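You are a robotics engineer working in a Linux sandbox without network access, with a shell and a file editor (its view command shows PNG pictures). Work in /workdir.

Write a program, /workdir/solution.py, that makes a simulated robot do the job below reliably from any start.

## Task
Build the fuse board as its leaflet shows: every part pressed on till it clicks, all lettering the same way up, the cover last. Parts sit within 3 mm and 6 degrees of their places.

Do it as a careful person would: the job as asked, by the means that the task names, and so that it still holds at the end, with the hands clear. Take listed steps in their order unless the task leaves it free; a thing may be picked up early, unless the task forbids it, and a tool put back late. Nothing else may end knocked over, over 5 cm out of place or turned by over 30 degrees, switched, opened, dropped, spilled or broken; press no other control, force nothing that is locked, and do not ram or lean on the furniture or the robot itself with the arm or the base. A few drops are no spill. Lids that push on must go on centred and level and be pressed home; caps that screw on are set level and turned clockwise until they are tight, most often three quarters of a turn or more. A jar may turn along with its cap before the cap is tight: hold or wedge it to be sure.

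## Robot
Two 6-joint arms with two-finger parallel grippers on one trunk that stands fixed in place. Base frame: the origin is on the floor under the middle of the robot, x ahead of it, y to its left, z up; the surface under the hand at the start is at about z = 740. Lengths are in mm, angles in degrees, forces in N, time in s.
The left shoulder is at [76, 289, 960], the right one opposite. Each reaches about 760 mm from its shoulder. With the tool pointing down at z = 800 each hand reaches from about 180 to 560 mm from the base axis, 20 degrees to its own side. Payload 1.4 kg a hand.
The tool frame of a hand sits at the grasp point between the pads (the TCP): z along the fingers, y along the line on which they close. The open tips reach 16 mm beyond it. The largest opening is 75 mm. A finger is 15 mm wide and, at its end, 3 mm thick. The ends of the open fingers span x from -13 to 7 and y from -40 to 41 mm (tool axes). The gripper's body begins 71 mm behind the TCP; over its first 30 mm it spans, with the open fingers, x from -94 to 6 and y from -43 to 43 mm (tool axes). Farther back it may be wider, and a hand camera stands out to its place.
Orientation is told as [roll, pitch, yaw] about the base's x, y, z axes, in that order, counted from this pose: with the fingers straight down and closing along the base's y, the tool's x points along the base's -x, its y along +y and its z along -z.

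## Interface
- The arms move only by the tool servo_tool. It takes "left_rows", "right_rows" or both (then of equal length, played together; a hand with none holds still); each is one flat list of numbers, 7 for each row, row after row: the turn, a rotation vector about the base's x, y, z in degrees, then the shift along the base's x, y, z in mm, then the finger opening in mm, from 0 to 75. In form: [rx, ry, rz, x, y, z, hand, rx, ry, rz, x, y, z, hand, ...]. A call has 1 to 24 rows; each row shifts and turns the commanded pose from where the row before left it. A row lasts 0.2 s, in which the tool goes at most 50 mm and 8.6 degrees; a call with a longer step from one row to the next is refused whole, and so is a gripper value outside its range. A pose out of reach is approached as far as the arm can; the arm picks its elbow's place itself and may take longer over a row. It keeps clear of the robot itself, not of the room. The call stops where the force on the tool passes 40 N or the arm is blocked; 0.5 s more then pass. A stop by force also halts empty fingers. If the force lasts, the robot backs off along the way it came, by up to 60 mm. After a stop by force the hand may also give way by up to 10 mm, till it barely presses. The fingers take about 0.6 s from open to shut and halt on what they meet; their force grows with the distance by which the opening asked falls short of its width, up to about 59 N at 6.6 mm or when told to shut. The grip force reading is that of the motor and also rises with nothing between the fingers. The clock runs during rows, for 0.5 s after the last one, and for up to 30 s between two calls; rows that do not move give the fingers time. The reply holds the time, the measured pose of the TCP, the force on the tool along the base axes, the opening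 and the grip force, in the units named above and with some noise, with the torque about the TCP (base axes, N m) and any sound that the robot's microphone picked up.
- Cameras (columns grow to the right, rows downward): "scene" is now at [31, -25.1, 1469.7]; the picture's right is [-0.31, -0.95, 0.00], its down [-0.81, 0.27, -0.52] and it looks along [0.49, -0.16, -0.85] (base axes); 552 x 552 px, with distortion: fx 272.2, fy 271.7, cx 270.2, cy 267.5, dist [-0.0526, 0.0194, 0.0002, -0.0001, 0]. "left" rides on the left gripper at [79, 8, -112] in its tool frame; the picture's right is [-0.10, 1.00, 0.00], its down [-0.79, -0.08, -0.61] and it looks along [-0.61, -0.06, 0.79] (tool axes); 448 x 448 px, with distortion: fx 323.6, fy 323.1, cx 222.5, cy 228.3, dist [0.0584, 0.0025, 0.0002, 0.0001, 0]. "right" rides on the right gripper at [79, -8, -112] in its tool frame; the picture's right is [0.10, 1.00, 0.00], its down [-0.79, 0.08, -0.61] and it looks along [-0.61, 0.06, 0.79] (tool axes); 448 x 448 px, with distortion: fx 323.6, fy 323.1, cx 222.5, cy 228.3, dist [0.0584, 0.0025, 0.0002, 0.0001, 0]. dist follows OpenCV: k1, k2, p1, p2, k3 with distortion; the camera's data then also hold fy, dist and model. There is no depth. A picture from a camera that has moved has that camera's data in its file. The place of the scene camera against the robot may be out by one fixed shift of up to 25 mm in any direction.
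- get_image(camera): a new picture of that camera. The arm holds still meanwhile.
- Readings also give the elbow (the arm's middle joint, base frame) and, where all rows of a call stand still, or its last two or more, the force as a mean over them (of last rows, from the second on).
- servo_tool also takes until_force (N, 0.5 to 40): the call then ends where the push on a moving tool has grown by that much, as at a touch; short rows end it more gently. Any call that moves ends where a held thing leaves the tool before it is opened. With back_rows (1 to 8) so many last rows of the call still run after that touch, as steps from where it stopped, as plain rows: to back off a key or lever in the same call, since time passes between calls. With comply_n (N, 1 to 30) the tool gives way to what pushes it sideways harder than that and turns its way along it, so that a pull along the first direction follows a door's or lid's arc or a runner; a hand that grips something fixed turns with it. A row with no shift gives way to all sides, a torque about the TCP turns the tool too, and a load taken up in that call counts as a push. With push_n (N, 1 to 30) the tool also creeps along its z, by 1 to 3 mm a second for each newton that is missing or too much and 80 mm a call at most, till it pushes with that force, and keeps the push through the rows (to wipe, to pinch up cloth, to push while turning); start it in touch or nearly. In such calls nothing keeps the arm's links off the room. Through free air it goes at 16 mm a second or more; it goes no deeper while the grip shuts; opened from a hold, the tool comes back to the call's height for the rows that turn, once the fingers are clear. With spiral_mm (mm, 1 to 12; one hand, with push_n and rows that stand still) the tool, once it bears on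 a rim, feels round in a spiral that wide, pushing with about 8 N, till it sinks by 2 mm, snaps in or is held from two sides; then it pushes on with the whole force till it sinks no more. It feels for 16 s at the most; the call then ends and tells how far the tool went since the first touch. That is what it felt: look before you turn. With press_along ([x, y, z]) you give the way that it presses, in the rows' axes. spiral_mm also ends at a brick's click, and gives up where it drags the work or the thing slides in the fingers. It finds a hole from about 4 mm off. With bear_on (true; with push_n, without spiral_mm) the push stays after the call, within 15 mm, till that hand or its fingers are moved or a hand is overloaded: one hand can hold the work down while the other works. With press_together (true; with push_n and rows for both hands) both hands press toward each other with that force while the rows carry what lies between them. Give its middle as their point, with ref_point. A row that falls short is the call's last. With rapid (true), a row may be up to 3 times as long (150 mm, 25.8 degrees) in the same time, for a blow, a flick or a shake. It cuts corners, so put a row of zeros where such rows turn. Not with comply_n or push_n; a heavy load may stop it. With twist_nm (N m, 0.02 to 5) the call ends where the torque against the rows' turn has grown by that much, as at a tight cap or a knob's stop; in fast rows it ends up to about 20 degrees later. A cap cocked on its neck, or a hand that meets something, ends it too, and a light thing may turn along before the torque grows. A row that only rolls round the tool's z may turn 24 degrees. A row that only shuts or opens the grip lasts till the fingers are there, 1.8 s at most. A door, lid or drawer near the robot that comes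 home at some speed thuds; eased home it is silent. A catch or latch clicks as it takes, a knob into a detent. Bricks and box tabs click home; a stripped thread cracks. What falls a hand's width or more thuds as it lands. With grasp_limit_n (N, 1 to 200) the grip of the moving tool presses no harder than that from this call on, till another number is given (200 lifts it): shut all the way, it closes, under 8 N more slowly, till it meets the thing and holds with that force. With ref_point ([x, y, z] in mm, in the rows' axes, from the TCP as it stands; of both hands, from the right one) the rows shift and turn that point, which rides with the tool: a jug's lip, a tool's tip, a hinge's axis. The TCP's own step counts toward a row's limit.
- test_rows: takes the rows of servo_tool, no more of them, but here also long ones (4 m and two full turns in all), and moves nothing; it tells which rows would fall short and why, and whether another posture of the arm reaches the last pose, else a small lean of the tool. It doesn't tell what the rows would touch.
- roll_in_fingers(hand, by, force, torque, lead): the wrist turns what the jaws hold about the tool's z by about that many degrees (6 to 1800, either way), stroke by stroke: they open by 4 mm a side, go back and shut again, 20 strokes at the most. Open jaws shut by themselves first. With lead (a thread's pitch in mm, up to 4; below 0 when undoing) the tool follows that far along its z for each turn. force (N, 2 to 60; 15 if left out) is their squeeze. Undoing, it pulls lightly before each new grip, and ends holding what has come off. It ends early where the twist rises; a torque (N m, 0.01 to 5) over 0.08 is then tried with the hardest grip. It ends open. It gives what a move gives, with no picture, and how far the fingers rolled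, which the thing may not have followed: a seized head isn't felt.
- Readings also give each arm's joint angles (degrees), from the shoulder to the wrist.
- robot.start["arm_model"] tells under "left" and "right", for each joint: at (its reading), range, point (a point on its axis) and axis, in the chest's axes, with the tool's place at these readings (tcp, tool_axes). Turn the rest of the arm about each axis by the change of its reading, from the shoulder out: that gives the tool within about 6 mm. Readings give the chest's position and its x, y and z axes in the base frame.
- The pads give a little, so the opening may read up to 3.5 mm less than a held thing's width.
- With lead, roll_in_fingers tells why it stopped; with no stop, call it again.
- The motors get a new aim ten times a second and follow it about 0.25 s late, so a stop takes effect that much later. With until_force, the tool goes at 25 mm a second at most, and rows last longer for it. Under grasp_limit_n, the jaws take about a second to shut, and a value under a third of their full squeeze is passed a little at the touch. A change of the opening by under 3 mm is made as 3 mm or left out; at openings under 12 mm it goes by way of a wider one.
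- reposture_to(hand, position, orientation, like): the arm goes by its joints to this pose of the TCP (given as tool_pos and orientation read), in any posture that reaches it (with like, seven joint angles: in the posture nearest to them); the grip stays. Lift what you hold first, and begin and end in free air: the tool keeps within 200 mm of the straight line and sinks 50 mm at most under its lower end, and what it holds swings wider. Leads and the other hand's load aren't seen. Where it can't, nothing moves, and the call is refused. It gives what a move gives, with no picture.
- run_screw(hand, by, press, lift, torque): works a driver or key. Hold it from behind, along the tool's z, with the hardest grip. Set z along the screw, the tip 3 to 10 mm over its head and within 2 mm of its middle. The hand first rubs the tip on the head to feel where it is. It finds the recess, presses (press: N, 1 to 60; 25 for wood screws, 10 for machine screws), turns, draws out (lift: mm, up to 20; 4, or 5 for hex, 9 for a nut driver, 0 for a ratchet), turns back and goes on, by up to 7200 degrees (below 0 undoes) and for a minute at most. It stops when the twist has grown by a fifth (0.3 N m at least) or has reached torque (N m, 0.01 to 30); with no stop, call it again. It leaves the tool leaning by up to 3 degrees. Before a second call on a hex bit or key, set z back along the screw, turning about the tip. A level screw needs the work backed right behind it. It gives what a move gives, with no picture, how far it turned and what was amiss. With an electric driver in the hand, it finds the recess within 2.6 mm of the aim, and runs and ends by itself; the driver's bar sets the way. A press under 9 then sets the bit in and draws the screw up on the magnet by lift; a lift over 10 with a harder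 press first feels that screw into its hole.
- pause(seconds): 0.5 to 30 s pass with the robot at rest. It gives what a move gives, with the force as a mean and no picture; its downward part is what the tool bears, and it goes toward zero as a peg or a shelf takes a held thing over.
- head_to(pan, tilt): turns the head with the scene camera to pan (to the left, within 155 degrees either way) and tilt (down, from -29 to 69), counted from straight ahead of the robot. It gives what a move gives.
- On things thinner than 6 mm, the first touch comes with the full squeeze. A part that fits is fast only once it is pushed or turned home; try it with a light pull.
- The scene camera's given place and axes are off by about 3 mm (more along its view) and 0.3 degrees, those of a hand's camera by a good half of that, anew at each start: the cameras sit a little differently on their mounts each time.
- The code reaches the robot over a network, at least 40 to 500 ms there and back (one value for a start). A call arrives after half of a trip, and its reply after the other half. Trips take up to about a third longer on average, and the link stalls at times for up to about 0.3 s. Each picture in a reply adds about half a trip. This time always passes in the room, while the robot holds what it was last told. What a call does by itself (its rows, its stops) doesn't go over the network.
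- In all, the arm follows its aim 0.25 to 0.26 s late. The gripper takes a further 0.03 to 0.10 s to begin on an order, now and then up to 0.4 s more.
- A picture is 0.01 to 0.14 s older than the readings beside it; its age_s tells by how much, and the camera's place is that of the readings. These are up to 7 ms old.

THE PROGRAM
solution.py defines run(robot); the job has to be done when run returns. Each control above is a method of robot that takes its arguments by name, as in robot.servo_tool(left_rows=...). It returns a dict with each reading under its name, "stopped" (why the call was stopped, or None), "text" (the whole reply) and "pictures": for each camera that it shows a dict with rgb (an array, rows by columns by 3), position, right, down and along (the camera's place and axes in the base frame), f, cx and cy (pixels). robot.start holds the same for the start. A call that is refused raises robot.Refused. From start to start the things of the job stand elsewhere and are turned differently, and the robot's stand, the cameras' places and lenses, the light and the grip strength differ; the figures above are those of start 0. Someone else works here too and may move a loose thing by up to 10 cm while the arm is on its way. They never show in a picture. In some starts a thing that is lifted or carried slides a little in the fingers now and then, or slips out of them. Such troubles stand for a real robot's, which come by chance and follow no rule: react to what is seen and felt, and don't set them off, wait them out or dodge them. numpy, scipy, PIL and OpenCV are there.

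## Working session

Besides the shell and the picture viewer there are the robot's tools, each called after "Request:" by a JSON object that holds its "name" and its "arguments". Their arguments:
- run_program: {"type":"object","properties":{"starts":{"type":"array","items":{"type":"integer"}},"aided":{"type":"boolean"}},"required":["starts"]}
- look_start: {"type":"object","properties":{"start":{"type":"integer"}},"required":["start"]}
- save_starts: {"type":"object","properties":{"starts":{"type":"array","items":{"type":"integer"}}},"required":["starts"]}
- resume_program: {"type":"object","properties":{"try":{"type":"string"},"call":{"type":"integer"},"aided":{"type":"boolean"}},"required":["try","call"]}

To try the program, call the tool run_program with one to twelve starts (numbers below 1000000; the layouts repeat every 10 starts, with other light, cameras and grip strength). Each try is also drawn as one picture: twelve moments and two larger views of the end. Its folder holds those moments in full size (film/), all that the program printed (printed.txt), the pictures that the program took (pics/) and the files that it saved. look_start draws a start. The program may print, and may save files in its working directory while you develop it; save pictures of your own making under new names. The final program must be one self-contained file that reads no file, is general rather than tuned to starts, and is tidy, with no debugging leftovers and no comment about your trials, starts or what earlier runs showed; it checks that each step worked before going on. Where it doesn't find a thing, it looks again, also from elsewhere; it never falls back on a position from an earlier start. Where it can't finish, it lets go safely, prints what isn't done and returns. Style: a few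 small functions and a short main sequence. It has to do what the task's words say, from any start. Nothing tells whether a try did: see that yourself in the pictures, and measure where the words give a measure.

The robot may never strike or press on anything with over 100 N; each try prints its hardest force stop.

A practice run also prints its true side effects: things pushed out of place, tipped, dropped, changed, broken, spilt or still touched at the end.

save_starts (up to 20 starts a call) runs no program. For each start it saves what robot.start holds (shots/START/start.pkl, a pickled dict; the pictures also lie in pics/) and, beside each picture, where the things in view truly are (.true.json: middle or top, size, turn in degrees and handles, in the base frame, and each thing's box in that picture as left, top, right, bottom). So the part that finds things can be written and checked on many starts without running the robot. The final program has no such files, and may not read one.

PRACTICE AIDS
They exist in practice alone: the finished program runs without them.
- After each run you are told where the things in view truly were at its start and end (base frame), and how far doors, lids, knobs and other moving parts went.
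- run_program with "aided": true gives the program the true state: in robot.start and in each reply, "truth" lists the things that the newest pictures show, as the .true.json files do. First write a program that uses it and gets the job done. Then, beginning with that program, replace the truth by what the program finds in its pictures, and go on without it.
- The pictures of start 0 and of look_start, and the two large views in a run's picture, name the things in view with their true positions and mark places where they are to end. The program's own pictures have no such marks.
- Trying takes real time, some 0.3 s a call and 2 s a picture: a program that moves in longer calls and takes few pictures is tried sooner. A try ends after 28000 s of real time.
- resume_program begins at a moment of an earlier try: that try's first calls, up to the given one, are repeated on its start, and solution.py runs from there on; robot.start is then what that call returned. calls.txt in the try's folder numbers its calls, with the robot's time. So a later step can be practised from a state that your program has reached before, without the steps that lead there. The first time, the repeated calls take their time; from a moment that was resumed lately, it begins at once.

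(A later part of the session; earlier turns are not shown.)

Request:
{"name": "run_program", "arguments": {"starts": [300,301,302,303,304,305,306,307,308,309,310,311]}}

```text
start 300: the program ran to its end; ended at 1837 s after 875 calls; force stops 0; side effects: none; picture: runs/053_start300/film.png
truly, at the start (base frame, mm): fuse board back middle [454.0, -106.0, 752.0], turned 174.0 degrees; blue neutral bar middle [355.0, -254.0, 746.0], turned 179.0 degrees; green earth bar middle [474.0, -263.0, 746.0], turned -151.0 degrees; main isolator middle [581.0, -471.0, 758.0], turned -115.0 degrees; fault current breaker middle [586.0, -358.0, 758.0], turned 96.0 degrees; yellow lever breaker middle [358.0, 87.0, 778.0], turned -67.0 degrees; blue lever breaker middle [517.0, 88.0, 778.0], turned -87.0 degrees; black lever breaker middle [508.0, 35.0, 778.0], turned -103.0 degrees; black lever breaker middle [382.0, 20.0, 778.0], turned -101.0 degrees; green lever breaker middle [594.0, 204.0, 778.0], turned -80.0 degrees; green lever breaker middle [441.0, 187.0, 778.0], turned -61.0 degrees; fuse board cover middle [370.0, -433.0, 771.0], turned -88.0 degrees; screw foot middle [405.0, 410.0, 766.0], turned -90.0 degrees; screw foot middle [405.0, 330.0, 766.0], turned -90.0 degrees; thick pine block middle [445.0, 370.0, 753.0], turned -90.0 degrees; screw foot middle [485.0, 410.0, 766.0], turned -90.0 degrees
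truly, at the end (base frame, mm): fuse board back middle [437.0, -120.0, 752.0], turned 109.0 degrees; main isolator middle [460.0, -188.0, 783.0], turned 110.0 degrees; fault current breaker middle [448.0, -154.0, 783.0], turned 109.0 degrees; yellow lever breaker middle [440.0, -128.0, 783.0], turned 109.0 degrees; blue lever breaker middle [434.0, -111.0, 783.0], turned 109.0 degrees; black lever breaker middle [422.0, -77.0, 783.0], turned 108.0 degrees; black lever breaker middle [428.0, -94.0, 783.0], turned 108.0 degrees; green lever breaker middle [411.0, -43.0, 783.0], turned 109.0 degrees; green lever breaker middle [416.0, -60.0, 783.0], turned 108.0 degrees; fuse board cover middle [437.0, -120.0, 784.0], turned -72.0 degrees; screw foot middle [405.0, 410.0, 766.0], turned -90.0 degrees; screw foot middle [405.0, 330.0, 766.0], turned -90.0 degrees; thick pine block middle [445.0, 370.0, 753.0], turned -90.0 degrees; screw foot middle [485.0, 410.0, 766.0], turned -90.0 degrees; screw foot middle [485.0, 330.0, 766.0], turned -90.0 degrees; cabinet floor panel middle [464.0, 650.0, 749.0], turned -90.0 degrees
the back is not where it should be
the right arm stopped in row 7 (right hand): the held thing left the tool; the commanded pose is now the measured one
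the right arm does not reach there
the left arm stopped in row 6 (left hand): the held thing left the tool; the commanded pose is now the measured one
the green breaker does not click
The fuse board is built.

start 301: the program ran to its end; ended at 1223 s after 627 calls; force stops 0; side effects: none; picture: runs/053_start301/film.png
truly, at the start (base frame, mm): fuse board back middle [473.0, -194.0, 752.0], turned -92.0 degrees; blue neutral bar middle [498.0, -413.0, 746.0], turned 82.0 degrees; green earth bar middle [554.0, 128.0, 746.0], turned 30.0 degrees; main isolator middle [630.0, -574.0, 758.0], turned 95.0 degrees; fault current breaker middle [590.0, -383.0, 758.0], turned 140.0 degrees; yellow lever breaker middle [361.0, 28.0, 778.0], turned -103.0 degrees; blue lever breaker middle [501.0, 53.0, 778.0], turned -99.0 degrees; black lever breaker middle [606.0, -44.0, 778.0], turned -73.0 degrees; black lever breaker middle [466.0, -6.0, 778.0], turned -79.0 degrees; green lever breaker middle [691.0, 60.0, 778.0], turned -64.0 degrees; green lever breaker middle [340.0, 114.0, 778.0], turned -104.0 degrees; fuse board cover middle [364.0, -456.0, 771.0], turned -75.0 degrees; screw foot middle [405.0, 360.0, 766.0], turned -90.0 degrees; screw foot middle [405.0, 280.0, 766.0], turned -90.0 degrees; screw foot middle [485.0, 360.0, 766.0], turned -90.0 degrees; thick pine block middle [445.0, 320.0, 753.0], turned -90.0 degrees
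truly, at the end (base frame, mm): fuse board back middle [473.0, -189.0, 752.0], turned -94.0 degrees; blue neutral bar middle [536.0, -149.0, 757.0], turned -94.0 degrees; main isolator middle [479.0, -117.0, 783.0], turned -93.0 degrees; fault current breaker middle [476.0, -153.0, 783.0], turned -94.0 degrees; yellow lever breaker middle [474.0, -180.0, 783.0], turned -94.0 degrees; blue lever breaker middle [473.0, -198.0, 783.0], turned -94.0 degrees; black lever breaker middle [470.0, -234.0, 783.0], turned -95.0 degrees; black lever breaker middle [471.0, -216.0, 783.0], turned -95.0 degrees; green lever breaker middle [467.0, -270.0, 783.0], turned -95.0 degrees; green lever breaker middle [469.0, -252.0, 783.0], turned -95.0 degrees; fuse board cover middle [473.0, -189.0, 784.0], turned 86.0 degrees; screw foot middle [405.0, 360.0, 766.0], turned -90.0 degrees; screw foot middle [405.0, 280.0, 766.0], turned -90.0 degrees; thick pine block middle [445.0, 320.0, 753.0], turned -90.0 degrees; screw foot middle [485.0, 360.0, 766.0], turned -90.0 degrees; cabinet floor panel middle [464.0, 600.0, 749.0], turned -90.0 degrees
The fuse board is built.

start 302: the program ran to its end; ended at 1768 s after 847 calls; force stops 0; side effects: none; picture: runs/053_start302/film.png
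truly, at the start (base frame, mm): fuse board back middle [516.0, -132.0, 752.0], turned -90.0 degrees; blue neutral bar middle [307.0, -69.0, 746.0], turned -166.0 degrees; green earth bar middle [360.0, -177.0, 746.0], turned 74.0 degrees; main isolator middle [659.0, -378.0, 758.0], turned 103.0 degrees; fault current breaker middle [538.0, -324.0, 758.0], turned 38.0 degrees; yellow lever breaker middle [468.0, 123.0, 778.0], turned -94.0 degrees; blue lever breaker middle [592.0, 87.0, 778.0], turned -73.0 degrees; black lever breaker middle [529.0, 15.0, 778.0], turned -76.0 degrees; black lever breaker middle [408.0, 19.0, 778.0], turned -107.0 degrees; green lever breaker middle [556.0, 212.0, 778.0], turned -79.0 degrees; green lever breaker middle [363.0, 118.0, 778.0], turned -124.0 degrees; fuse board cover middle [379.0, -423.0, 771.0], turned -95.0 degrees; screw foot middle [405.0, 330.0, 766.0], turned -90.0 degrees; screw foot middle [485.0, 330.0, 766.0], turned -90.0 degrees; thick pine block middle [445.0, 370.0, 753.0], turned -90.0 degrees; screw foot middle [405.0, 410.0, 766.0], turned -90.0 degrees
truly, at the end (base frame, mm): fuse board back middle [481.0, -160.0, 752.0], turned -79.0 degrees; main isolator middle [467.0, -90.0, 783.0], turned -78.0 degrees; fault current breaker middle [474.0, -125.0, 783.0], turned -79.0 degrees; yellow lever breaker middle [479.0, -152.0, 783.0], turned -79.0 degrees; blue lever breaker middle [483.0, -169.0, 783.0], turned -80.0 degrees; black lever breaker middle [486.0, -187.0, 783.0], turned -80.0 degrees; black lever breaker middle [490.0, -205.0, 783.0], turned -80.0 degrees; green lever breaker middle [496.0, -240.0, 783.0], turned -80.0 degrees; green lever breaker middle [493.0, -222.0, 783.0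], turned -80.0 degrees; fuse board cover middle [481.0, -160.0, 784.0], turned 101.0 degrees; screw foot middle [405.0, 410.0, 766.0], turned -90.0 degrees; screw foot middle [405.0, 330.0, 766.0], turned -90.0 degrees; thick pine block middle [445.0, 370.0, 753.0], turned -90.0 degrees; screw foot middle [485.0, 410.0, 766.0], turned -90.0 degrees; screw foot middle [485.0, 330.0, 766.0], turned -90.0 degrees; cabinet floor panel middle [464.0, 650.0, 749.0], turned -90.0 degrees
the back is not where it should be
the back is not where it should be
the grip on the fault current breaker failed
the left arm stopped in row 6 (left hand): the held thing left the tool; the commanded pose is now the measured one
The fuse board is built.

start 303: the program ran to its end; ended at 1377 s after 664 calls; force stops 0; side effects: none; picture: runs/053_start303/film.png
truly, at the start (base frame, mm): fuse board back middle [448.0, -156.0, 752.0], turned 164.0 degrees; blue neutral bar middle [272.0, -144.0, 746.0], turned -123.0 degrees; green earth bar middle [257.0, 26.0, 746.0], turned 20.0 degrees; main isolator middle [502.0, -526.0, 758.0], turned -12.0 degrees; fault current breaker middle [523.0, -359.0, 758.0], turned -161.0 degrees; yellow lever breaker middle [369.0, 36.0, 778.0], turned -100.0 degrees; blue lever breaker middle [595.0, 52.0, 778.0], turned -102.0 degrees; black lever breaker middle [545.0, -7.0, 778.0], turned -82.0 degrees; black lever breaker middle [430.0, -12.0, 778.0], turned -95.0 degrees; green lever breaker middle [489.0, 151.0, 778.0], turned -52.0 degrees; green lever breaker middle [389.0, 108.0, 778.0], turned -66.0 degrees; fuse board cover middle [346.0, -449.0, 771.0], turned -83.0 degrees; screw foot middle [355.0,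 360.0, 766.0], turned -90.0 degrees; screw foot middle [355.0, 280.0, 766.0], turned -90.0 degrees; screw foot middle [435.0, 360.0, 766.0], turned -90.0 degrees; thick pine block middle [395.0, 320.0, 753.0], turned -90.0 degrees
truly, at the end (base frame, mm): fuse board back middle [458.0, -181.0, 752.0], turned 96.0 degrees; blue neutral bar middle [402.0, -232.0, 757.0], turned 96.0 degrees; green earth bar middle [394.0, -142.0, 757.0], turned 95.0 degrees; main isolator middle [465.0, -253.0, 783.0], turned 97.0 degrees; fault current breaker middle [461.0, -217.0, 783.0], turned 96.0 degrees; yellow lever breaker middle [459.0, -190.0, 783.0], turned 96.0 degrees; blue lever breaker middle [457.0, -172.0, 783.0], turned 95.0 degrees; black lever breaker middle [453.0, -136.0, 783.0], turned 95.0 degrees; black lever breaker middle [455.0, -154.0, 783.0], turned 95.0 degrees; green lever breaker middle [450.0, -100.0, 783.0], turned 95.0 degrees; green lever breaker middle [452.0, -118.0, 783.0], turned 95.0 degrees; fuse board cover middle [458.0, -181.0, 784.0], turned 96.0 degrees; screw foot middle [355.0, 360.0, 766.0], turned -90.0 degrees; screw foot middle [355.0, 280.0, 766.0], turned -90.0 degrees; screw foot middle [435.0, 360.0, 766.0], turned -90.0 degrees; thick pine block middle [395.0, 320.0, 753.0], turned -90.0 degrees
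the right arm does not reach there
The fuse board is built.

start 304: the program ran to its end; ended at 1403 s after 674 calls; force stops 0; side effects: none; picture: runs/053_start304/film.png
truly, at the start (base frame, mm): fuse board back middle [369.0, -137.0, 752.0], turned -93.0 degrees; blue neutral bar middle [230.0, 25.0, 746.0], turned -180.0 degrees; green earth bar middle [481.0, -299.0, 746.0], turned -58.0 degrees; main isolator middle [476.0, -404.0, 758.0], turned -93.0 degrees; fault current breaker middle [518.0, -143.0, 758.0], turned 12.0 degrees; yellow lever breaker middle [274.0, 121.0, 778.0], turned -91.0 degrees; blue lever breaker middle [494.0, 99.0, 778.0], turned -89.0 degrees; black lever breaker middle [480.0, 58.0, 778.0], turned -79.0 degrees; black lever breaker middle [352.0, 43.0, 778.0], turned -53.0 degrees; green lever breaker middle [467.0, 153.0, 778.0], turned -66.0 degrees; green lever breaker middle [345.0, 186.0, 778.0], turned -91.0 degrees; fuse board cover middle [301.0, -424.0, 771.0], turned -82.0 degrees; screw foot middle [305.0, 410.0, 766.0], turned -90.0 degrees; screw foot middle [305.0, 330.0, 766.0], turned -90.0 degrees; screw foot middle [385.0, 410.0, 766.0], turned -90.0 degrees; thick pine block middle [345.0, 370.0, 753.0], turned -90.0 degrees
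truly, at the end (base frame, mm): fuse board back middle [363.0, -147.0, 752.0], turned -72.0 degrees; blue neutral bar middle [406.0, -86.0, 757.0], turned -72.0 degrees; main isolator middle [341.0, -79.0, 783.0], turned -71.0 degrees; fault current breaker middle [352.0, -113.0, 783.0], turned -71.0 degrees; yellow lever breaker middle [360.0, -139.0, 783.0], turned -72.0 degrees; blue lever breaker middle [366.0, -156.0, 783.0], turned -73.0 degrees; black lever breaker middle [377.0, -190.0, 783.0], turned -73.0 degrees; black lever breaker middle [371.0, -173.0, 783.0], turned -73.0 degrees; green lever breaker middle [387.0, -224.0, 783.0], turned -73.0 degrees; green lever breaker middle [382.0, -207.0, 783.0], turned -73.0 degrees; fuse board cover middle [363.0, -147.0, 784.0], turned -72.0 degrees; screw foot middle [305.0, 410.0, 766.0], turned -90.0 degrees; screw foot middle [305.0, 330.0, 766.0], turned -90.0 degrees; screw foot middle [385.0, 410.0, 766.0], turned -90.0 degrees; thick pine block middle [345.0, 370.0, 753.0], turned -90.0 degrees; screw foot middle [385.0, 330.0, 766.0], turned -90.0 degrees
the green earth bar is held too low
The fuse board is built.

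start 305: the program ran to its end; ended at 1342 s after 680 calls; force stops 0; side effects: none; picture: runs/053_start305/film.png
truly, at the start (base frame, mm): fuse board back middle [470.0, -163.0, 752.0], turned 77.0 degrees; blue neutral bar middle [281.0, 12.0, 746.0], turned -88.0 degrees; green earth bar middle [255.0, -134.0, 746.0], turned -126.0 degrees; main isolator middle [670.0, -446.0, 758.0], turned 136.0 degrees; fault current breaker middle [265.0, -255.0, 758.0], turned -116.0 degrees; yellow lever breaker middle [341.0, 105.0, 778.0], turned -105.0 degrees; blue lever breaker middle [499.0, 92.0, 778.0], turned -92.0 degrees; black lever breaker middle [538.0, 9.0, 778.0], turned -63.0 degrees; black lever breaker middle [407.0, 18.0, 778.0], turned -90.0 degrees; green lever breaker middle [547.0, 200.0, 778.0], turned -121.0 degrees; green lever breaker middle [364.0, 205.0, 778.0], turned -72.0 degrees; fuse board cover middle [325.0, -422.0, 771.0], turned -90.0 degrees; screw foot middle [355.0, 330.0, 766.0], turned -90.0 degrees; screw foot middle [435.0, 330.0, 766.0], turned -90.0 degrees; thick pine block middle [395.0, 370.0, 753.0], turned -90.0 degrees; screw foot middle [355.0, 410.0, 766.0], turned -90.0 degrees
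truly, at the end (base frame, mm): fuse board back middle [423.0, -146.0, 752.0], turned 107.0 degrees; green earth bar middle [352.0, -121.0, 757.0], turned 108.0 degrees; main isolator middle [444.0, -215.0, 783.0], turned 108.0 degrees; fault current breaker middle [434.0, -181.0, 783.0], turned 108.0 degrees; yellow lever breaker middle [426.0, -155.0, 783.0], turned 107.0 degrees; blue lever breaker middle [420.0, -138.0, 783.0], turned 107.0 degrees; black lever breaker middle [409.0, -103.0, 783.0], turned 107.0 degrees; black lever breaker middle [415.0, -121.0, 783.0], turned 107.0 degrees; green lever breaker middle [399.0, -69.0, 783.0], turned 107.0 degrees; green lever breaker middle [404.0, -86.0, 783.0], turned 107.0 degrees; fuse board cover middle [423.0, -146.0, 784.0], turned 108.0 degrees; screw foot middle [355.0, 410.0, 766.0], turned -90.0 degrees; screw foot middle [355.0, 330.0, 766.0], turned -90.0 degrees; thick pine block middle [395.0, 370.0, 753.0], turned -90.0 degrees; screw foot middle [435.0, 410.0, 766.0], turned -90.0 degrees; screw foot middle [435.0, 330.0, 766.0], turned -90.0 degrees
The fuse board is built.

start 306: the program ran to its end; ended at 1154 s after 512 calls; force stops 0; side effects: none; picture: runs/053_start306/film.png
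truly, at the start (base frame, mm): fuse board back middle [512.0, -153.0, 752.0], turned -94.0 degrees; blue neutral bar middle [313.0, -216.0, 746.0], turned -146.0 degrees; green earth bar middle [348.0, -103.0, 746.0], turned -32.0 degrees; main isolator middle [597.0, -469.0, 758.0], turned -47.0 degrees; fault current breaker middle [609.0, -326.0, 758.0], turned -178.0 degrees; yellow lever breaker middle [355.0, 86.0, 778.0], turned -70.0 degrees; blue lever breaker middle [539.0, 102.0, 778.0], turned -70.0 degrees; black lever breaker middle [572.0, 36.0, 778.0], turned -81.0 degrees; black lever breaker middle [411.0, 9.0, 778.0], turned -91.0 degrees; green lever breaker middle [654.0, 179.0, 778.0], turned -89.0 degrees; green lever breaker middle [557.0, 176.0, 778.0], turned -53.0 degrees; fuse board cover middle [391.0, -425.0, 771.0], turned -81.0 degrees; screw foot middle [405.0, 410.0, 766.0], turned -90.0 degrees; screw foot middle [485.0, 410.0, 766.0], turned -90.0 degrees; screw foot middle [405.0, 330.0, 766.0], turned -90.0 degrees; thick pine block middle [445.0, 370.0, 753.0], turned -90.0 degrees
truly, at the end (base frame, mm): fuse board back middle [475.0, -159.0, 752.0], turned -72.0 degrees; blue neutral bar middle [517.0, -97.0, 757.0], turned 108.0 degrees; green earth bar middle [546.0, -182.0, 757.0], turned -72.0 degrees; main isolator middle [693.0, -485.0, 758.0], turned -43.0 degrees; fault current breaker middle [609.0, -326.0, 758.0], turned -178.0 degrees; yellow lever breaker middle [355.0, 86.0, 778.0], turned -70.0 degrees; blue lever breaker middle [539.0, 102.0, 778.0], turned -70.0 degrees; black lever breaker middle [572.0, 36.0, 778.0], turned -81.0 degrees; black lever breaker middle [411.0, 9.0, 778.0], turned -91.0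 degrees; green lever breaker middle [654.0, 179.0, 778.0], turned -89.0 degrees; green lever breaker middle [557.0, 176.0, 778.0], turned -53.0 degrees; fuse board cover middle [292.0, -426.0, 771.0], turned -71.0 degrees; screw foot middle [405.0, 410.0, 766.0], turned -90.0 degrees; screw foot middle [405.0, 330.0, 766.0], turned -90.0 degrees; thick pine block middle [445.0, 370.0, 753.0], turned -90.0 degrees; screw foot middle [485.0, 410.0, 766.0], turned -90.0 degrees
the blue neutral bar is not as expected
the main isolator is not where it should be
Not fitted: main isolator, fault current breaker, yellow breaker, blue breaker, black breaker, black breaker, green breaker, green breaker, cover

start 307: the program ran to its end; ended at 1971 s after 871 calls; force stops 1, the hardest at 40 N; side effects: none; picture: runs/053_start307/film.png
truly, at the start (base frame, mm): fuse board back middle [494.0, -150.0, 752.0], turned 1.0 degrees; blue neutral bar middle [333.0, -211.0, 746.0], turned -89.0 degrees; green earth bar middle [321.0, -3.0, 746.0], turned -167.0 degrees; main isolator middle [585.0, -462.0, 758.0], turned 102.0 degrees; fault current breaker middle [569.0, -316.0, 758.0], turned 20.0 degrees; yellow lever breaker middle [456.0, -19.0, 778.0], turned -83.0 degrees; blue lever breaker middle [558.0, 104.0, 778.0], turned -113.0 degrees; black lever breaker middle [591.0, -12.0, 778.0], turned -107.0 degrees; black lever breaker middle [418.0, 74.0, 778.0], turned -66.0 degrees; green lever breaker middle [719.0, 132.0, 778.0], turned -63.0 degrees; green lever breaker middle [517.0, 46.0, 778.0], turned -101.0 degrees; fuse board cover middle [370.0, -415.0, 771.0], turned 82.0 degrees; screw foot middle [405.0, 330.0, 766.0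], turned -90.0 degrees; screw foot middle [485.0, 330.0, 766.0], turned -90.0 degrees; thick pine block middle [445.0, 370.0, 753.0], turned -90.0 degrees; screw foot middle [405.0, 410.0, 766.0], turned -90.0 degrees
truly, at the end (base frame, mm): fuse board back middle [470.0, -168.0, 752.0], turned -79.0 degrees; main isolator middle [456.0, -97.0, 785.0], turned -79.0 degrees; fault current breaker middle [463.0, -133.0, 783.0], turned -78.0 degrees; yellow lever breaker middle [468.0, -160.0, 783.0], turned -79.0 degrees; blue lever breaker middle [471.0, -177.0, 783.0], turned -80.0 degrees; black lever breaker middle [478.0, -213.0, 783.0], turned -80.0 degrees; black lever breaker middle [475.0, -195.0, 783.0], turned -80.0 degrees; green lever breaker middle [485.0, -248.0, 783.0], turned -80.0 degrees; green lever breaker middle [482.0, -230.0, 783.0], turned -80.0 degrees; fuse board cover middle [470.0, -168.0, 784.0], turned -79.0 degrees; screw foot middle [405.0, 410.0, 766.0], turned -90.0 degrees; screw foot middle [405.0, 330.0, 766.0], turned -90.0 degrees; thick pine block middle [445.0, 370.0, 753.0], turned -90.0 degrees; screw foot middle [485.0, 410.0, 766.0], turned -90.0 degrees; screw foot middle [485.0, 330.0, 766.0], turned -90.0 degrees; cabinet floor panel middle [464.0, 650.0, 749.0], turned -90.0 degrees
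the blue neutral bar is held too low
the right arm stopped in row 6 (right hand): the held thing left the tool; the commanded pose is now the measured one
the left arm stopped in row 6 (left hand): the held thing left the tool; the commanded pose is now the measured one
the right arm stopped in row 6 (right hand): the held thing left the tool; the commanded pose is now the measured one
the grip on the green breaker failed
the cover does not click
Not every part was heard to click.

start 308: the program ran to its end; ended at 1380 s after 632 calls; force stops 0; side effects: none; picture: runs/053_start308/film.png
truly, at the start (base frame, mm): fuse board back middle [409.0, -131.0, 752.0], turned -85.0 degrees; blue neutral bar middle [544.0, -35.0, 746.0], turned -70.0 degrees; green earth bar middle [272.0, -206.0, 746.0], turned -108.0 degrees; main isolator middle [539.0, -502.0, 758.0], turned -68.0 degrees; fault current breaker middle [501.0, -314.0, 758.0], turned 124.0 degrees; yellow lever breaker middle [269.0, 92.0, 778.0], turned -104.0 degrees; blue lever breaker middle [425.0, 80.0, 778.0], turned -73.0 degrees; black lever breaker middle [527.0, 45.0, 778.0], turned -80.0 degrees; black lever breaker middle [419.0, 22.0, 778.0], turned -93.0 degrees; green lever breaker middle [472.0, 156.0, 778.0], turned -63.0 degrees; green lever breaker middle [375.0, 162.0, 778.0], turned -98.0 degrees; fuse board cover middle [329.0, -420.0, 771.0], turned -101.0 degrees; screw foot middle [355.0, 330.0, 766.0], turned -90.0 degrees; screw foot middle [435.0, 330.0, 766.0], turned -90.0 degrees; thick pine block middle [395.0, 370.0, 753.0], turned -90.0 degrees; leg socket middle [530.0, 317.0, 759.0], turned -93.0 degrees
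truly, at the end (base frame, mm): fuse board back middle [437.0, -142.0, 752.0], turned -75.0 degrees; blue neutral bar middle [483.0, -83.0, 757.0], turned -75.0 degrees; main isolator middle [418.0, -73.0, 783.0], turned -74.0 degrees; fault current breaker middle [427.0, -108.0, 783.0], turned -74.0 degrees; yellow lever breaker middle [434.0, -134.0, 783.0], turned -75.0 degrees; blue lever breaker middle [439.0, -151.0, 783.0], turned -75.0 degrees; black lever breaker middle [448.0, -186.0, 783.0], turned -75.0 degrees; black lever breaker middle [444.0, -168.0, 783.0], turned -75.0 degrees; green lever breaker middle [458.0, -221.0, 783.0], turned -75.0 degrees; green lever breaker middle [453.0, -203.0, 783.0], turned -75.0 degrees; fuse board cover middle [437.0, -142.0, 784.0], turned 105.0 degrees; screw foot middle [355.0, 410.0, 766.0], turned -90.0 degrees; screw foot middle [355.0, 330.0, 766.0], turned -90.0 degrees; thick pine block middle [395.0, 370.0, 753.0], turned -90.0 degrees; screw foot middle [435.0, 410.0, 766.0], turned -90.0 degrees; screw foot middle [435.0, 330.0, 766.0], turned -90.0 degrees
The fuse board is built.

start 309: the program ran to its end; ended at 1504 s after 666 calls; force stops 0; side effects: none; picture: runs/053_start309/film.png
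truly, at the start (base frame, mm): fuse board back middle [482.0, -199.0, 752.0], turned -179.0 degrees; blue neutral bar middle [341.0, -33.0, 746.0], turned 104.0 degrees; green earth bar middle [331.0, -210.0, 746.0], turned 96.0 degrees; main isolator middle [641.0, -478.0, 758.0], turned 171.0 degrees; fault current breaker middle [540.0, -437.0, 758.0], turned 8.0 degrees; yellow lever breaker middle [404.0, 81.0, 778.0], turned -77.0 degrees; blue lever breaker middle [586.0, 86.0, 778.0], turned -104.0 degrees; black lever breaker middle [504.0, 40.0, 778.0], turned -92.0 degrees; black lever breaker middle [476.0, -42.0, 778.0], turned -122.0 degrees; green lever breaker middle [486.0, 214.0, 778.0], turned -69.0 degrees; green lever breaker middle [441.0, 156.0, 778.0], turned -100.0 degrees; fuse board cover middle [388.0, -430.0, 771.0], turned -84.0 degrees; screw foot middle [405.0, 410.0, 766.0], turned -90.0 degrees; screw foot middle [405.0, 330.0, 766.0], turned -90.0 degrees; thick pine block middle [445.0, 370.0, 753.0], turned -90.0 degrees; screw foot middle [485.0, 410.0, 766.0], turned -90.0 degrees
truly, at the end (base frame, mm): fuse board back middle [520.0, -211.0, 752.0], turned 111.0 degrees; green earth bar middle [448.0, -190.0, 757.0], turned 111.0 degrees; main isolator middle [545.0, -279.0, 783.0], turned 111.0 degrees; fault current breaker middle [533.0, -245.0, 783.0], turned 111.0 degrees; yellow lever breaker middle [523.0, -220.0, 783.0], turned 111.0 degrees; blue lever breaker middle [517.0, -203.0, 783.0], turned 111.0 degrees; black lever breaker middle [504.0, -169.0, 783.0], turned 111.0 degrees; black lever breaker middle [510.0, -186.0, 783.0], turned 111.0 degrees; green lever breaker middle [491.0, -135.0, 783.0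], turned 111.0 degrees; green lever breaker middle [498.0, -152.0, 783.0], turned 111.0 degrees; fuse board cover middle [520.0, -211.0, 784.0], turned 111.0 degrees; screw foot middle [405.0, 410.0, 766.0], turned -90.0 degrees; screw foot middle [405.0, 330.0, 766.0], turned -90.0 degrees; thick pine block middle [445.0, 370.0, 753.0], turned -90.0 degrees; screw foot middle [485.0, 410.0, 766.0], turned -90.0 degrees; screw foot middle [485.0, 330.0, 766.0], turned -90.0 degrees
The fuse board is built.

start 310: the program ran to its end; ended at 1811 s after 789 calls; force stops 0; side effects: none; picture: runs/053_start310/film.png
truly, at the start (base frame, mm): fuse board back middle [454.0, -106.0, 752.0], turned 174.0 degrees; blue neutral bar middle [355.0, -254.0, 746.0], turned 179.0 degrees; green earth bar middle [474.0, -263.0, 746.0], turned -151.0 degrees; main isolator middle [581.0, -471.0, 758.0], turned -115.0 degrees; fault current breaker middle [586.0, -358.0, 758.0], turned 96.0 degrees; yellow lever breaker middle [358.0, 87.0, 778.0], turned -67.0 degrees; blue lever breaker middle [517.0, 88.0, 778.0], turned -87.0 degrees; black lever breaker middle [508.0, 35.0, 778.0], turned -103.0 degrees; black lever breaker middle [382.0, 20.0, 778.0], turned -101.0 degrees; green lever breaker middle [594.0, 204.0, 778.0], turned -80.0 degrees; green lever breaker middle [441.0, 187.0, 778.0], turned -61.0 degrees; fuse board cover middle [370.0, -433.0, 771.0], turned -88.0 degrees; screw foot middle [405.0, 410.0, 766.0], turned -90.0 degrees; screw foot middle [405.0, 330.0, 766.0], turned -90.0 degrees; thick pine block middle [445.0, 370.0, 753.0], turned -90.0 degrees; screw foot middle [485.0, 410.0, 766.0], turned -90.0 degrees
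truly, at the end (base frame, mm): fuse board back middle [433.0, -125.0, 752.0], turned 114.0 degrees; main isolator middle [462.0, -191.0, 783.0], turned 115.0 degrees; fault current breaker middle [447.0, -158.0, 783.0], turned 114.0 degrees; yellow lever breaker middle [437.0, -133.0, 783.0], turned 114.0 degrees; blue lever breaker middle [429.0, -117.0, 783.0], turned 114.0 degrees; black lever breaker middle [415.0, -84.0, 783.0], turned 113.0 degrees; black lever breaker middle [422.0, -100.0, 783.0], turned 113.0 degrees; green lever breaker middle [400.0, -51.0, 783.0], turned 113.0 degrees; green lever breaker middle [408.0, -67.0, 783.0], turned 114.0 degrees; fuse board cover middle [433.0, -125.0, 784.0], turned -66.0 degrees; screw foot middle [405.0, 410.0, 766.0], turned -90.0 degrees; screw foot middle [405.0, 330.0, 766.0], turned -90.0 degrees; thick pine block middle [445.0, 370.0, 753.0], turned -90.0 degrees; screw foot middle [485.0, 410.0, 766.0], turned -90.0 degrees; screw foot middle [485.0, 330.0, 766.0], turned -90.0 degrees; cabinet floor panel middle [464.0, 650.0, 749.0], turned -90.0 degrees
the blue neutral bar is not where it should be
The fuse board is built.

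start 311: the program ran to its end; ended at 1641 s after 736 calls; force stops 0; side effects: none; picture: runs/053_start311/film.png
truly, at the start (base frame, mm): fuse board back middle [473.0, -194.0, 752.0], turned -92.0 degrees; blue neutral bar middle [498.0, -413.0, 746.0], turned 82.0 degrees; green earth bar middle [554.0, 128.0, 746.0], turned 30.0 degrees; main isolator middle [630.0, -574.0, 758.0], turned 95.0 degrees; fault current breaker middle [590.0, -383.0, 758.0], turned 140.0 degrees; yellow lever breaker middle [361.0, 28.0, 778.0], turned -103.0 degrees; blue lever breaker middle [501.0, 53.0, 778.0], turned -99.0 degrees; black lever breaker middle [606.0, -44.0, 778.0], turned -73.0 degrees; black lever breaker middle [466.0, -6.0, 778.0], turned -79.0 degrees; green lever breaker middle [691.0, 60.0, 778.0], turned -64.0 degrees; green lever breaker middle [340.0, 114.0, 778.0], turned -104.0 degrees; fuse board cover middle [364.0, -456.0, 771.0], turned -75.0 degrees; screw foot middle [405.0, 360.0, 766.0], turned -90.0 degrees; screw foot middle [405.0, 280.0, 766.0], turned -90.0 degrees; thick pine block middle [445.0, 320.0, 753.0], turned -90.0 degrees; screw foot middle [485.0, 360.0, 766.0], turned -90.0 degrees
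truly, at the end (base frame, mm): fuse board back middle [472.0, -193.0, 752.0], turned -94.0 degrees; blue neutral bar middle [535.0, -153.0, 757.0], turned -94.0 degrees; main isolator middle [477.0, -121.0, 783.0], turned -93.0 degrees; fault current breaker middle [474.0, -157.0, 783.0], turned -94.0 degrees; yellow lever breaker middle [472.0, -184.0, 783.0], turned -94.0 degrees; blue lever breaker middle [471.0, -202.0, 783.0], turned -94.0 degrees; black lever breaker middle [468.0, -238.0, 783.0], turned -95.0 degrees; black lever breaker middle [470.0, -220.0, 783.0], turned -95.0 degrees; green lever breaker middle [465.0, -274.0, 783.0], turned -95.0 degrees; green lever breaker middle [467.0, -256.0, 783.0], turned -95.0 degrees; fuse board cover middle [472.0, -193.0, 784.0], turned 86.0 degrees; screw foot middle [405.0, 360.0, 766.0], turned -90.0 degrees; screw foot middle [405.0, 280.0, 766.0], turned -90.0 degrees; thick pine block middle [445.0, 320.0, 753.0], turned -90.0 degrees; screw foot middle [485.0, 360.0, 766.0], turned -90.0 degrees; cabinet floor panel middle [464.0, 600.0, 749.0], turned -90.0 degrees
the right arm stopped in row 6 (right hand): the held thing left the tool; the commanded pose is now the measured one
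the right arm stopped in row 12 (right hand): the held thing left the tool; the commanded pose is now the measured one
The fuse board is built.
```

```bash
cd /workdir; cat dev/sim1.txt | tail -70; ls runs/053_start306 runs/053_start307; cat runs/053_start306/printed.txt; wc -l runs/053_start306/calls.txt; head -c 1500 runs/053_start306/calls.txt
```

```text
runs/053_start306:
calls.txt
film
film.png
pics
printed.txt
solution.py

runs/053_start307:
calls.txt
film
film.png
pics
printed.txt
solution.py
the blue neutral bar is not as expected
the main isolator is not where it should be
Not fitted: main isolator, fault current breaker, yellow breaker, blue breaker, black breaker, black breaker, green breaker, green breaker, cover
512 runs/053_start306/calls.txt
1 0.9 s reposture_to
2 1.9 s reposture_to
3 7.2 s servo_tool
4 10.3 s servo_tool
5 11.5 s head_to
6 11.7 s get_image
7 15.2 s reposture_to
8 20.7 s servo_tool
9 21.8 s servo_tool
10 22.0 s get_image
11 29.0 s servo_tool
12 34.5 s servo_tool
13 36.0 s servo_tool
14 36.2 s get_image
15 42.2 s servo_tool
16 47.7 s servo_tool
17 50.0 s servo_tool
18 50.2 s get_image
19 57.4 s servo_tool
20 62.9 s servo_tool
21 65.0 s servo_tool
22 65.2 s get_image
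23 71.6 s servo_tool
24 71.8 s get_image
25 78.0 s servo_tool
26 78.9 s reposture_to
27 83.6 s servo_tool
28 83.8 s get_image
29 89.2 s servo_tool
30 89.4 s get_image
31 93.6 s servo_tool
32 93.8 s get_image
33 100.9 s servo_tool
34 106.4 s servo_tool
35 108.1 s servo_tool
36 108.3 s get_image
37 115.6 s servo_tool
38 121.2 s servo_tool
39 123.2 s servo_tool
40 123.3 s get_image
41 130.5 s servo_tool
42 135.9 s servo_tool
43 137.4 s servo_tool
44 137.6 s get_image
45 144.7 s servo_tool
46 146.2 s servo_tool
47 147.1 s reposture_to
48 151.0 s servo_tool
49 151.2 s get_image
50 156.3 s servo_tool
51 157.5 s head_to
52 157.7 s get_image
53 162.2 s reposture_to
54 166.7 s servo_tool
55 166.8 s get_image
56 170.3 s servo_tool
57 170.5 s get_image
58 172.1 s servo_tool
59 172.3 s get_image
60 173.8 s servo_tool
61 173.9 s get_image
62 176.9 s servo_tool
63 178.7 s servo_tool
64 180.4 s servo_tool
65 180.6 s get_image
66 183.8 s servo_tool
67 183.9 s get_image
68 186.1 s servo_tool
69 187.4 s servo_tool
70 188.7 s servo_tool
71 190.2 s servo_t
```

View /workdir/runs/053_start306/film.png

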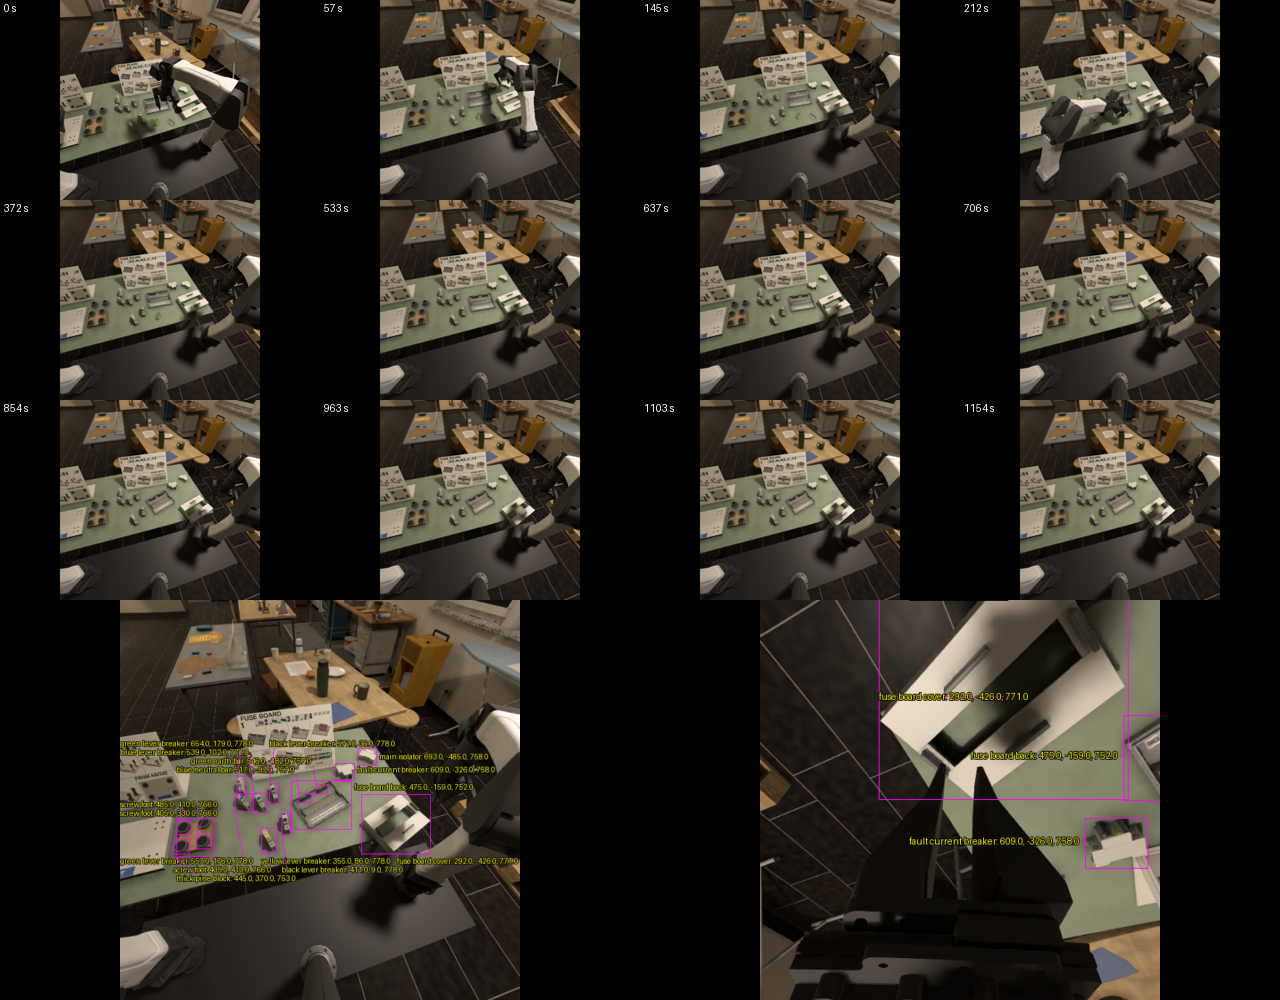

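```bash
cd /workdir; ls runs/053_start306/pics | wc -l; ls runs/053_start306/pics | grep -v json | tail -100 | tr '\n' ' '; cat mont.py | head -30; sed -n 80,200p dev/hooks.py; ps aux | grep tplan | head -3
```

```text
256
114_left.png 119_left.png 124_left.png 134_scene.png 138_right.png 143_scene.png 146_left.png 148_left.png 150_left.png 155_left.png 158_left.png 167_scene.png 171_right.png 173_right.png 175_right.png 180_right.png 182_right.png 185_right.png 189_right.png 196_scene.png 199_right.png 201_right.png 205_right.png 209_right.png 218_scene.png 222_right.png 224_right.png 228_right.png 232_right.png 235_right.png 238_right.png 254_scene.png 257_right.png 259_right.png 271_scene.png 274_right.png 276_right.png 279_scene.png 282_right.png 285_scene.png 288_right.png 290_right.png 302_scene.png 305_right.png 308_scene.png 311_right.png 313_right.png 325_scene.png 328_right.png 331_scene.png 334_right.png 336_right.png 348_scene.png 351_right.png 354_scene.png 357_right.png 359_right.png 370_scene.png 374_right.png 377_scene.png 380_right.png 382_right.png 386_right.png 388_right.png 399_scene.png 402_right.png 404_right.png 406_right.png 417_scene.png 421_right.png 424_scene.png 427_right.png 429_right.png 431_right.png 442_scene.png 445_right.png 449_scene.png 452_right.png 454_right.png 456_right.png 467_scene.png 470_right.png 473_scene.png 476_right.png 478_right.png 489_scene.png 492_right.png 495_scene.png 498_right.png 500_right.png 511_scene.png 514_right.png 517_scene.png 520_right.png 522_right.png 533_scene.png 536_right.png 539_scene.png 542_right.png 544_right.png import cv2,sys,numpy as np
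def mont(files,out,cols=3,scale=1.0,rot=True,label=True):
    ims=[]
    for f in files:
        im=cv2.imread(f)
        if rot and 'scene' not in f: im=im[::-1,::-1].copy()
        im=cv2.resize(im,(int(448*scale),int(448*scale)),interpolation=cv2.INTER_CUBIC)
        if label: cv2.putText(im,f.split('/')[-1][:-4],(3,14),0,0.5,(0,255,255),1)
        ims.append(im)
    while len(ims)%cols: ims.append(np.zeros_like(ims[0]))
    cv2.imwrite(out,np.vstack([np.hstack(ims[i:i+cols]) for i in range(0,len(ims),cols)]))
if __name__=='__main__':
    mont(sys.argv[4:],'m.png',int(sys.argv[1]),float(sys.argv[2]),int(sys.argv[3]))
    REC.append(dict(fix=view.fix,pic=view.pic,nth=view.pic[2],tool=view.tool,width=view.width,shape=kind.name,T=r[1],score=r[0],others=[],truth=STATE['truth'],spot=spot,known=[(kname(t.shape),t.T) for t in STATE['bench'].things]))
wrap(G,'rummage',b_id,a_rum)
wrap(G,'judge',after=lambda r,p,k,g,s:QUIET[0] or log('    expected %.2f'%r[0]))
def a_track(r,bench,paint):
    log('  track lost',[t.kind.name for t in r],'shift',bench.shift,truth_board())
wrap(Bench,'track',after=a_track)
wrap(G,'reach',lambda b,m:log('PICK',m.thing.kind.name,m.thing.spot,m.side,getattr(m.grasp,'axis','DRAG'),getattr(m.grasp,'angle',m.goal[:2,3]-m.thing.T[:2,3]),'lean %.0f cost %.0f'%(np.degrees(np.arccos(-(m.thing.T@m.grasp.T)[2,2].clip(-1,1))),m.cost)))
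wrap(G,'pick',after=lambda r,b,m:log('  held w %.1f'%r.width,six(r.held[1]@m.grasp.T)))
wrap(G,'put_down',lambda b,a,g:log('PUT',g[:3,3],'yaw %d'%yaw_of(g)))
wrap(Arm,'calibrate',after=lambda r,a,s,T:log('    calibrated',a.side[0],ERRORS[a.side],apply(r,s.mid),'tilt %.1f'%apart(r,s.settled(r))[1]))
wrap(G,'press_home',lambda b,k,s:log('PRESS',k.name,s,'loose',b.loose),lambda r,b,k,s:log('  loose',b.loose))
wrap(G,'let_go',lambda a,o:log('  let_go',a.T[:3,3],a.reply[a.side+'_ft_force']))
wrap(G,'insert',lambda b,a,g:snap(b,(a.side,g)) or log('INSERT',a.held[0].kind.name,'q',joints_for(a.side,g@inv(a.held[1]))),lambda r,*a:log('  -> True'))
wrap(Fit,'look',after=lambda r,f,*a:log('   off',r,truth_board().split(' ',1)[-1][:22],truth_board()[-30:]))
def a_follow(r,arm,path,free=True):
    if VERBOSE: log('      follow %d'%len(path),int(free),arm.side[0],arm.held[0].kind.name[:5] if arm.held else '-','err',(arm.T-tool_at(arm.side,path[-1]))[:3,3],np.array2string(arm.q-path[-1],precision=2),'F',arm.reply[arm.side+'_ft_force'])
    if free: FOL.append((arm.side,arm.held[0].kind.name if arm.held else '',arm.q,path[-1],arm.bias,arm.friction))
FOL=[]
wrap(Arm,'follow',after=a_follow)
VERBOSE=1
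import glob,os
def names():
    N={k:v for k,v in G.items() if isinstance(v,(Kind,type)) and k[0]!='_' and (not isinstance(v,type) or v.__module__==Kind.__module__)}
    N.update({k+'.shape':v.shape for k,v in list(N.items()) if isinstance(v,Kind)});N['Bench']=_Bench
    return N
def snap(bench,stage):
    ids={id(v):k for k,v in names().items()};ids[id(bench.robot)]='robot'
    class P(pickle.Pickler):
        def persistent_id(s,o): return ids.get(id(o))
    os.makedirs('snaps',exist_ok=True)
    with open('snaps/%d_%.1f.pkl'%(STATE['calls'],STATE['t']),'wb') as f: P(f).dump((bench,stage,STATE['calls'],dict(ERRORS),{}))
def unsnap(robot):
    fs=[glob.glob(f'/workdir/runs/{run}*/snaps/{call}_*.pkl')[0] for run,call in (l.split() for l in open('/workdir/dev/resume.txt'))]
    f=min(fs,key=lambda f:abs(float(f[:-4].split('_')[-1])-robot.start['time']));N=names();N['robot']=robot
    class U(pickle.Unpickler):
        def persistent_load(s,k): return N[k]
    bench,stage,STATE['calls'],E,D=U(open(f,'rb')).load();ERRORS.update(E);[setattr(s,'bulk',s.rim) for s in [bench.back.shape] if hasattr(s,'rim')];bench.back.shape.__dict__.setdefault('centroid',bench.back.shape.mid);bench.back.__dict__.setdefault('failed',[]);STATE['t']=robot.start['time'];log('resumed',f,bench.arms['right'].reading[:3,3]-robot.start['right_tool_pos'])
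    bench.__dict__.setdefault('shut',False);bench.__dict__.setdefault('lost',[]);bench.__dict__.setdefault('doubts',0)
    for a in bench.arms.values(): a.__dict__.setdefault('squeeze',200);a.__dict__.setdefault('emptied',False);a.__dict__.setdefault('grasp',None)
    if stage:
        real=G['recover']
        def first(b):
            G['recover']=real
            G['insert'](b,b.arms[stage[0]],stage[1])
        G['recover']=first
    return bench
_Bench=Bench
def Bench(robot):
    b=unsnap(robot) if robot.start['time']>0 else _Bench(robot);STATE['arms']=b.arms;STATE['bench']=b;return b
wrap(G,'reach',lambda b,m:STATE.update(last=[m.thing.kind],built=[k for k,_ in STEPS[:len(STEPS)-len(b.steps)] if k not in [k for k,_ in b.steps]]))
wrap(G,'work',lambda b:snap(b,None))
def print(*a,_p=print,**k):
    if 'file' not in k and a and isinstance(a[0],(IndexError,ValueError)): log(traceback.format_exc());_p('BUG')
    if 'file' not in k: _p('%3d %4.0f TROUBLE'%(STATE['calls'],STATE['t']),*a,file=LOG,flush=True)
    _p(*a,**k)
_run=run
def run(robot):
    t0=time.process_time()
    try: _run(Spy(robot))
    except SystemExit: pass
    except Exception:
        log(traceback.format_exc());print(traceback.format_exc()[-400:])
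    finally:
        pickle.dump(REC,open('rec.pkl','wb'));pickle.dump(FOL,open('fol.pkl','wb'));print('calls',STATE['calls'],'t',STATE['t'],'cpu %.0f'%(time.process_time()-t0))
```

```bash
cd /workdir; P=runs/053_start306/pics; python3 mont.py 4 0.7 1 $P/254_scene.png $P/257_right.png $P/259_right.png $P/271_scene.png $P/274_right.png $P/276_right.png $P/282_right.png $P/285_scene.png $P/288_right.png $P/290_right.png $P/305_right.png $P/311_right.png $P/313_right.png $P/328_right.png $P/334_right.png $P/336_right.png
```

```text
(no output)
```

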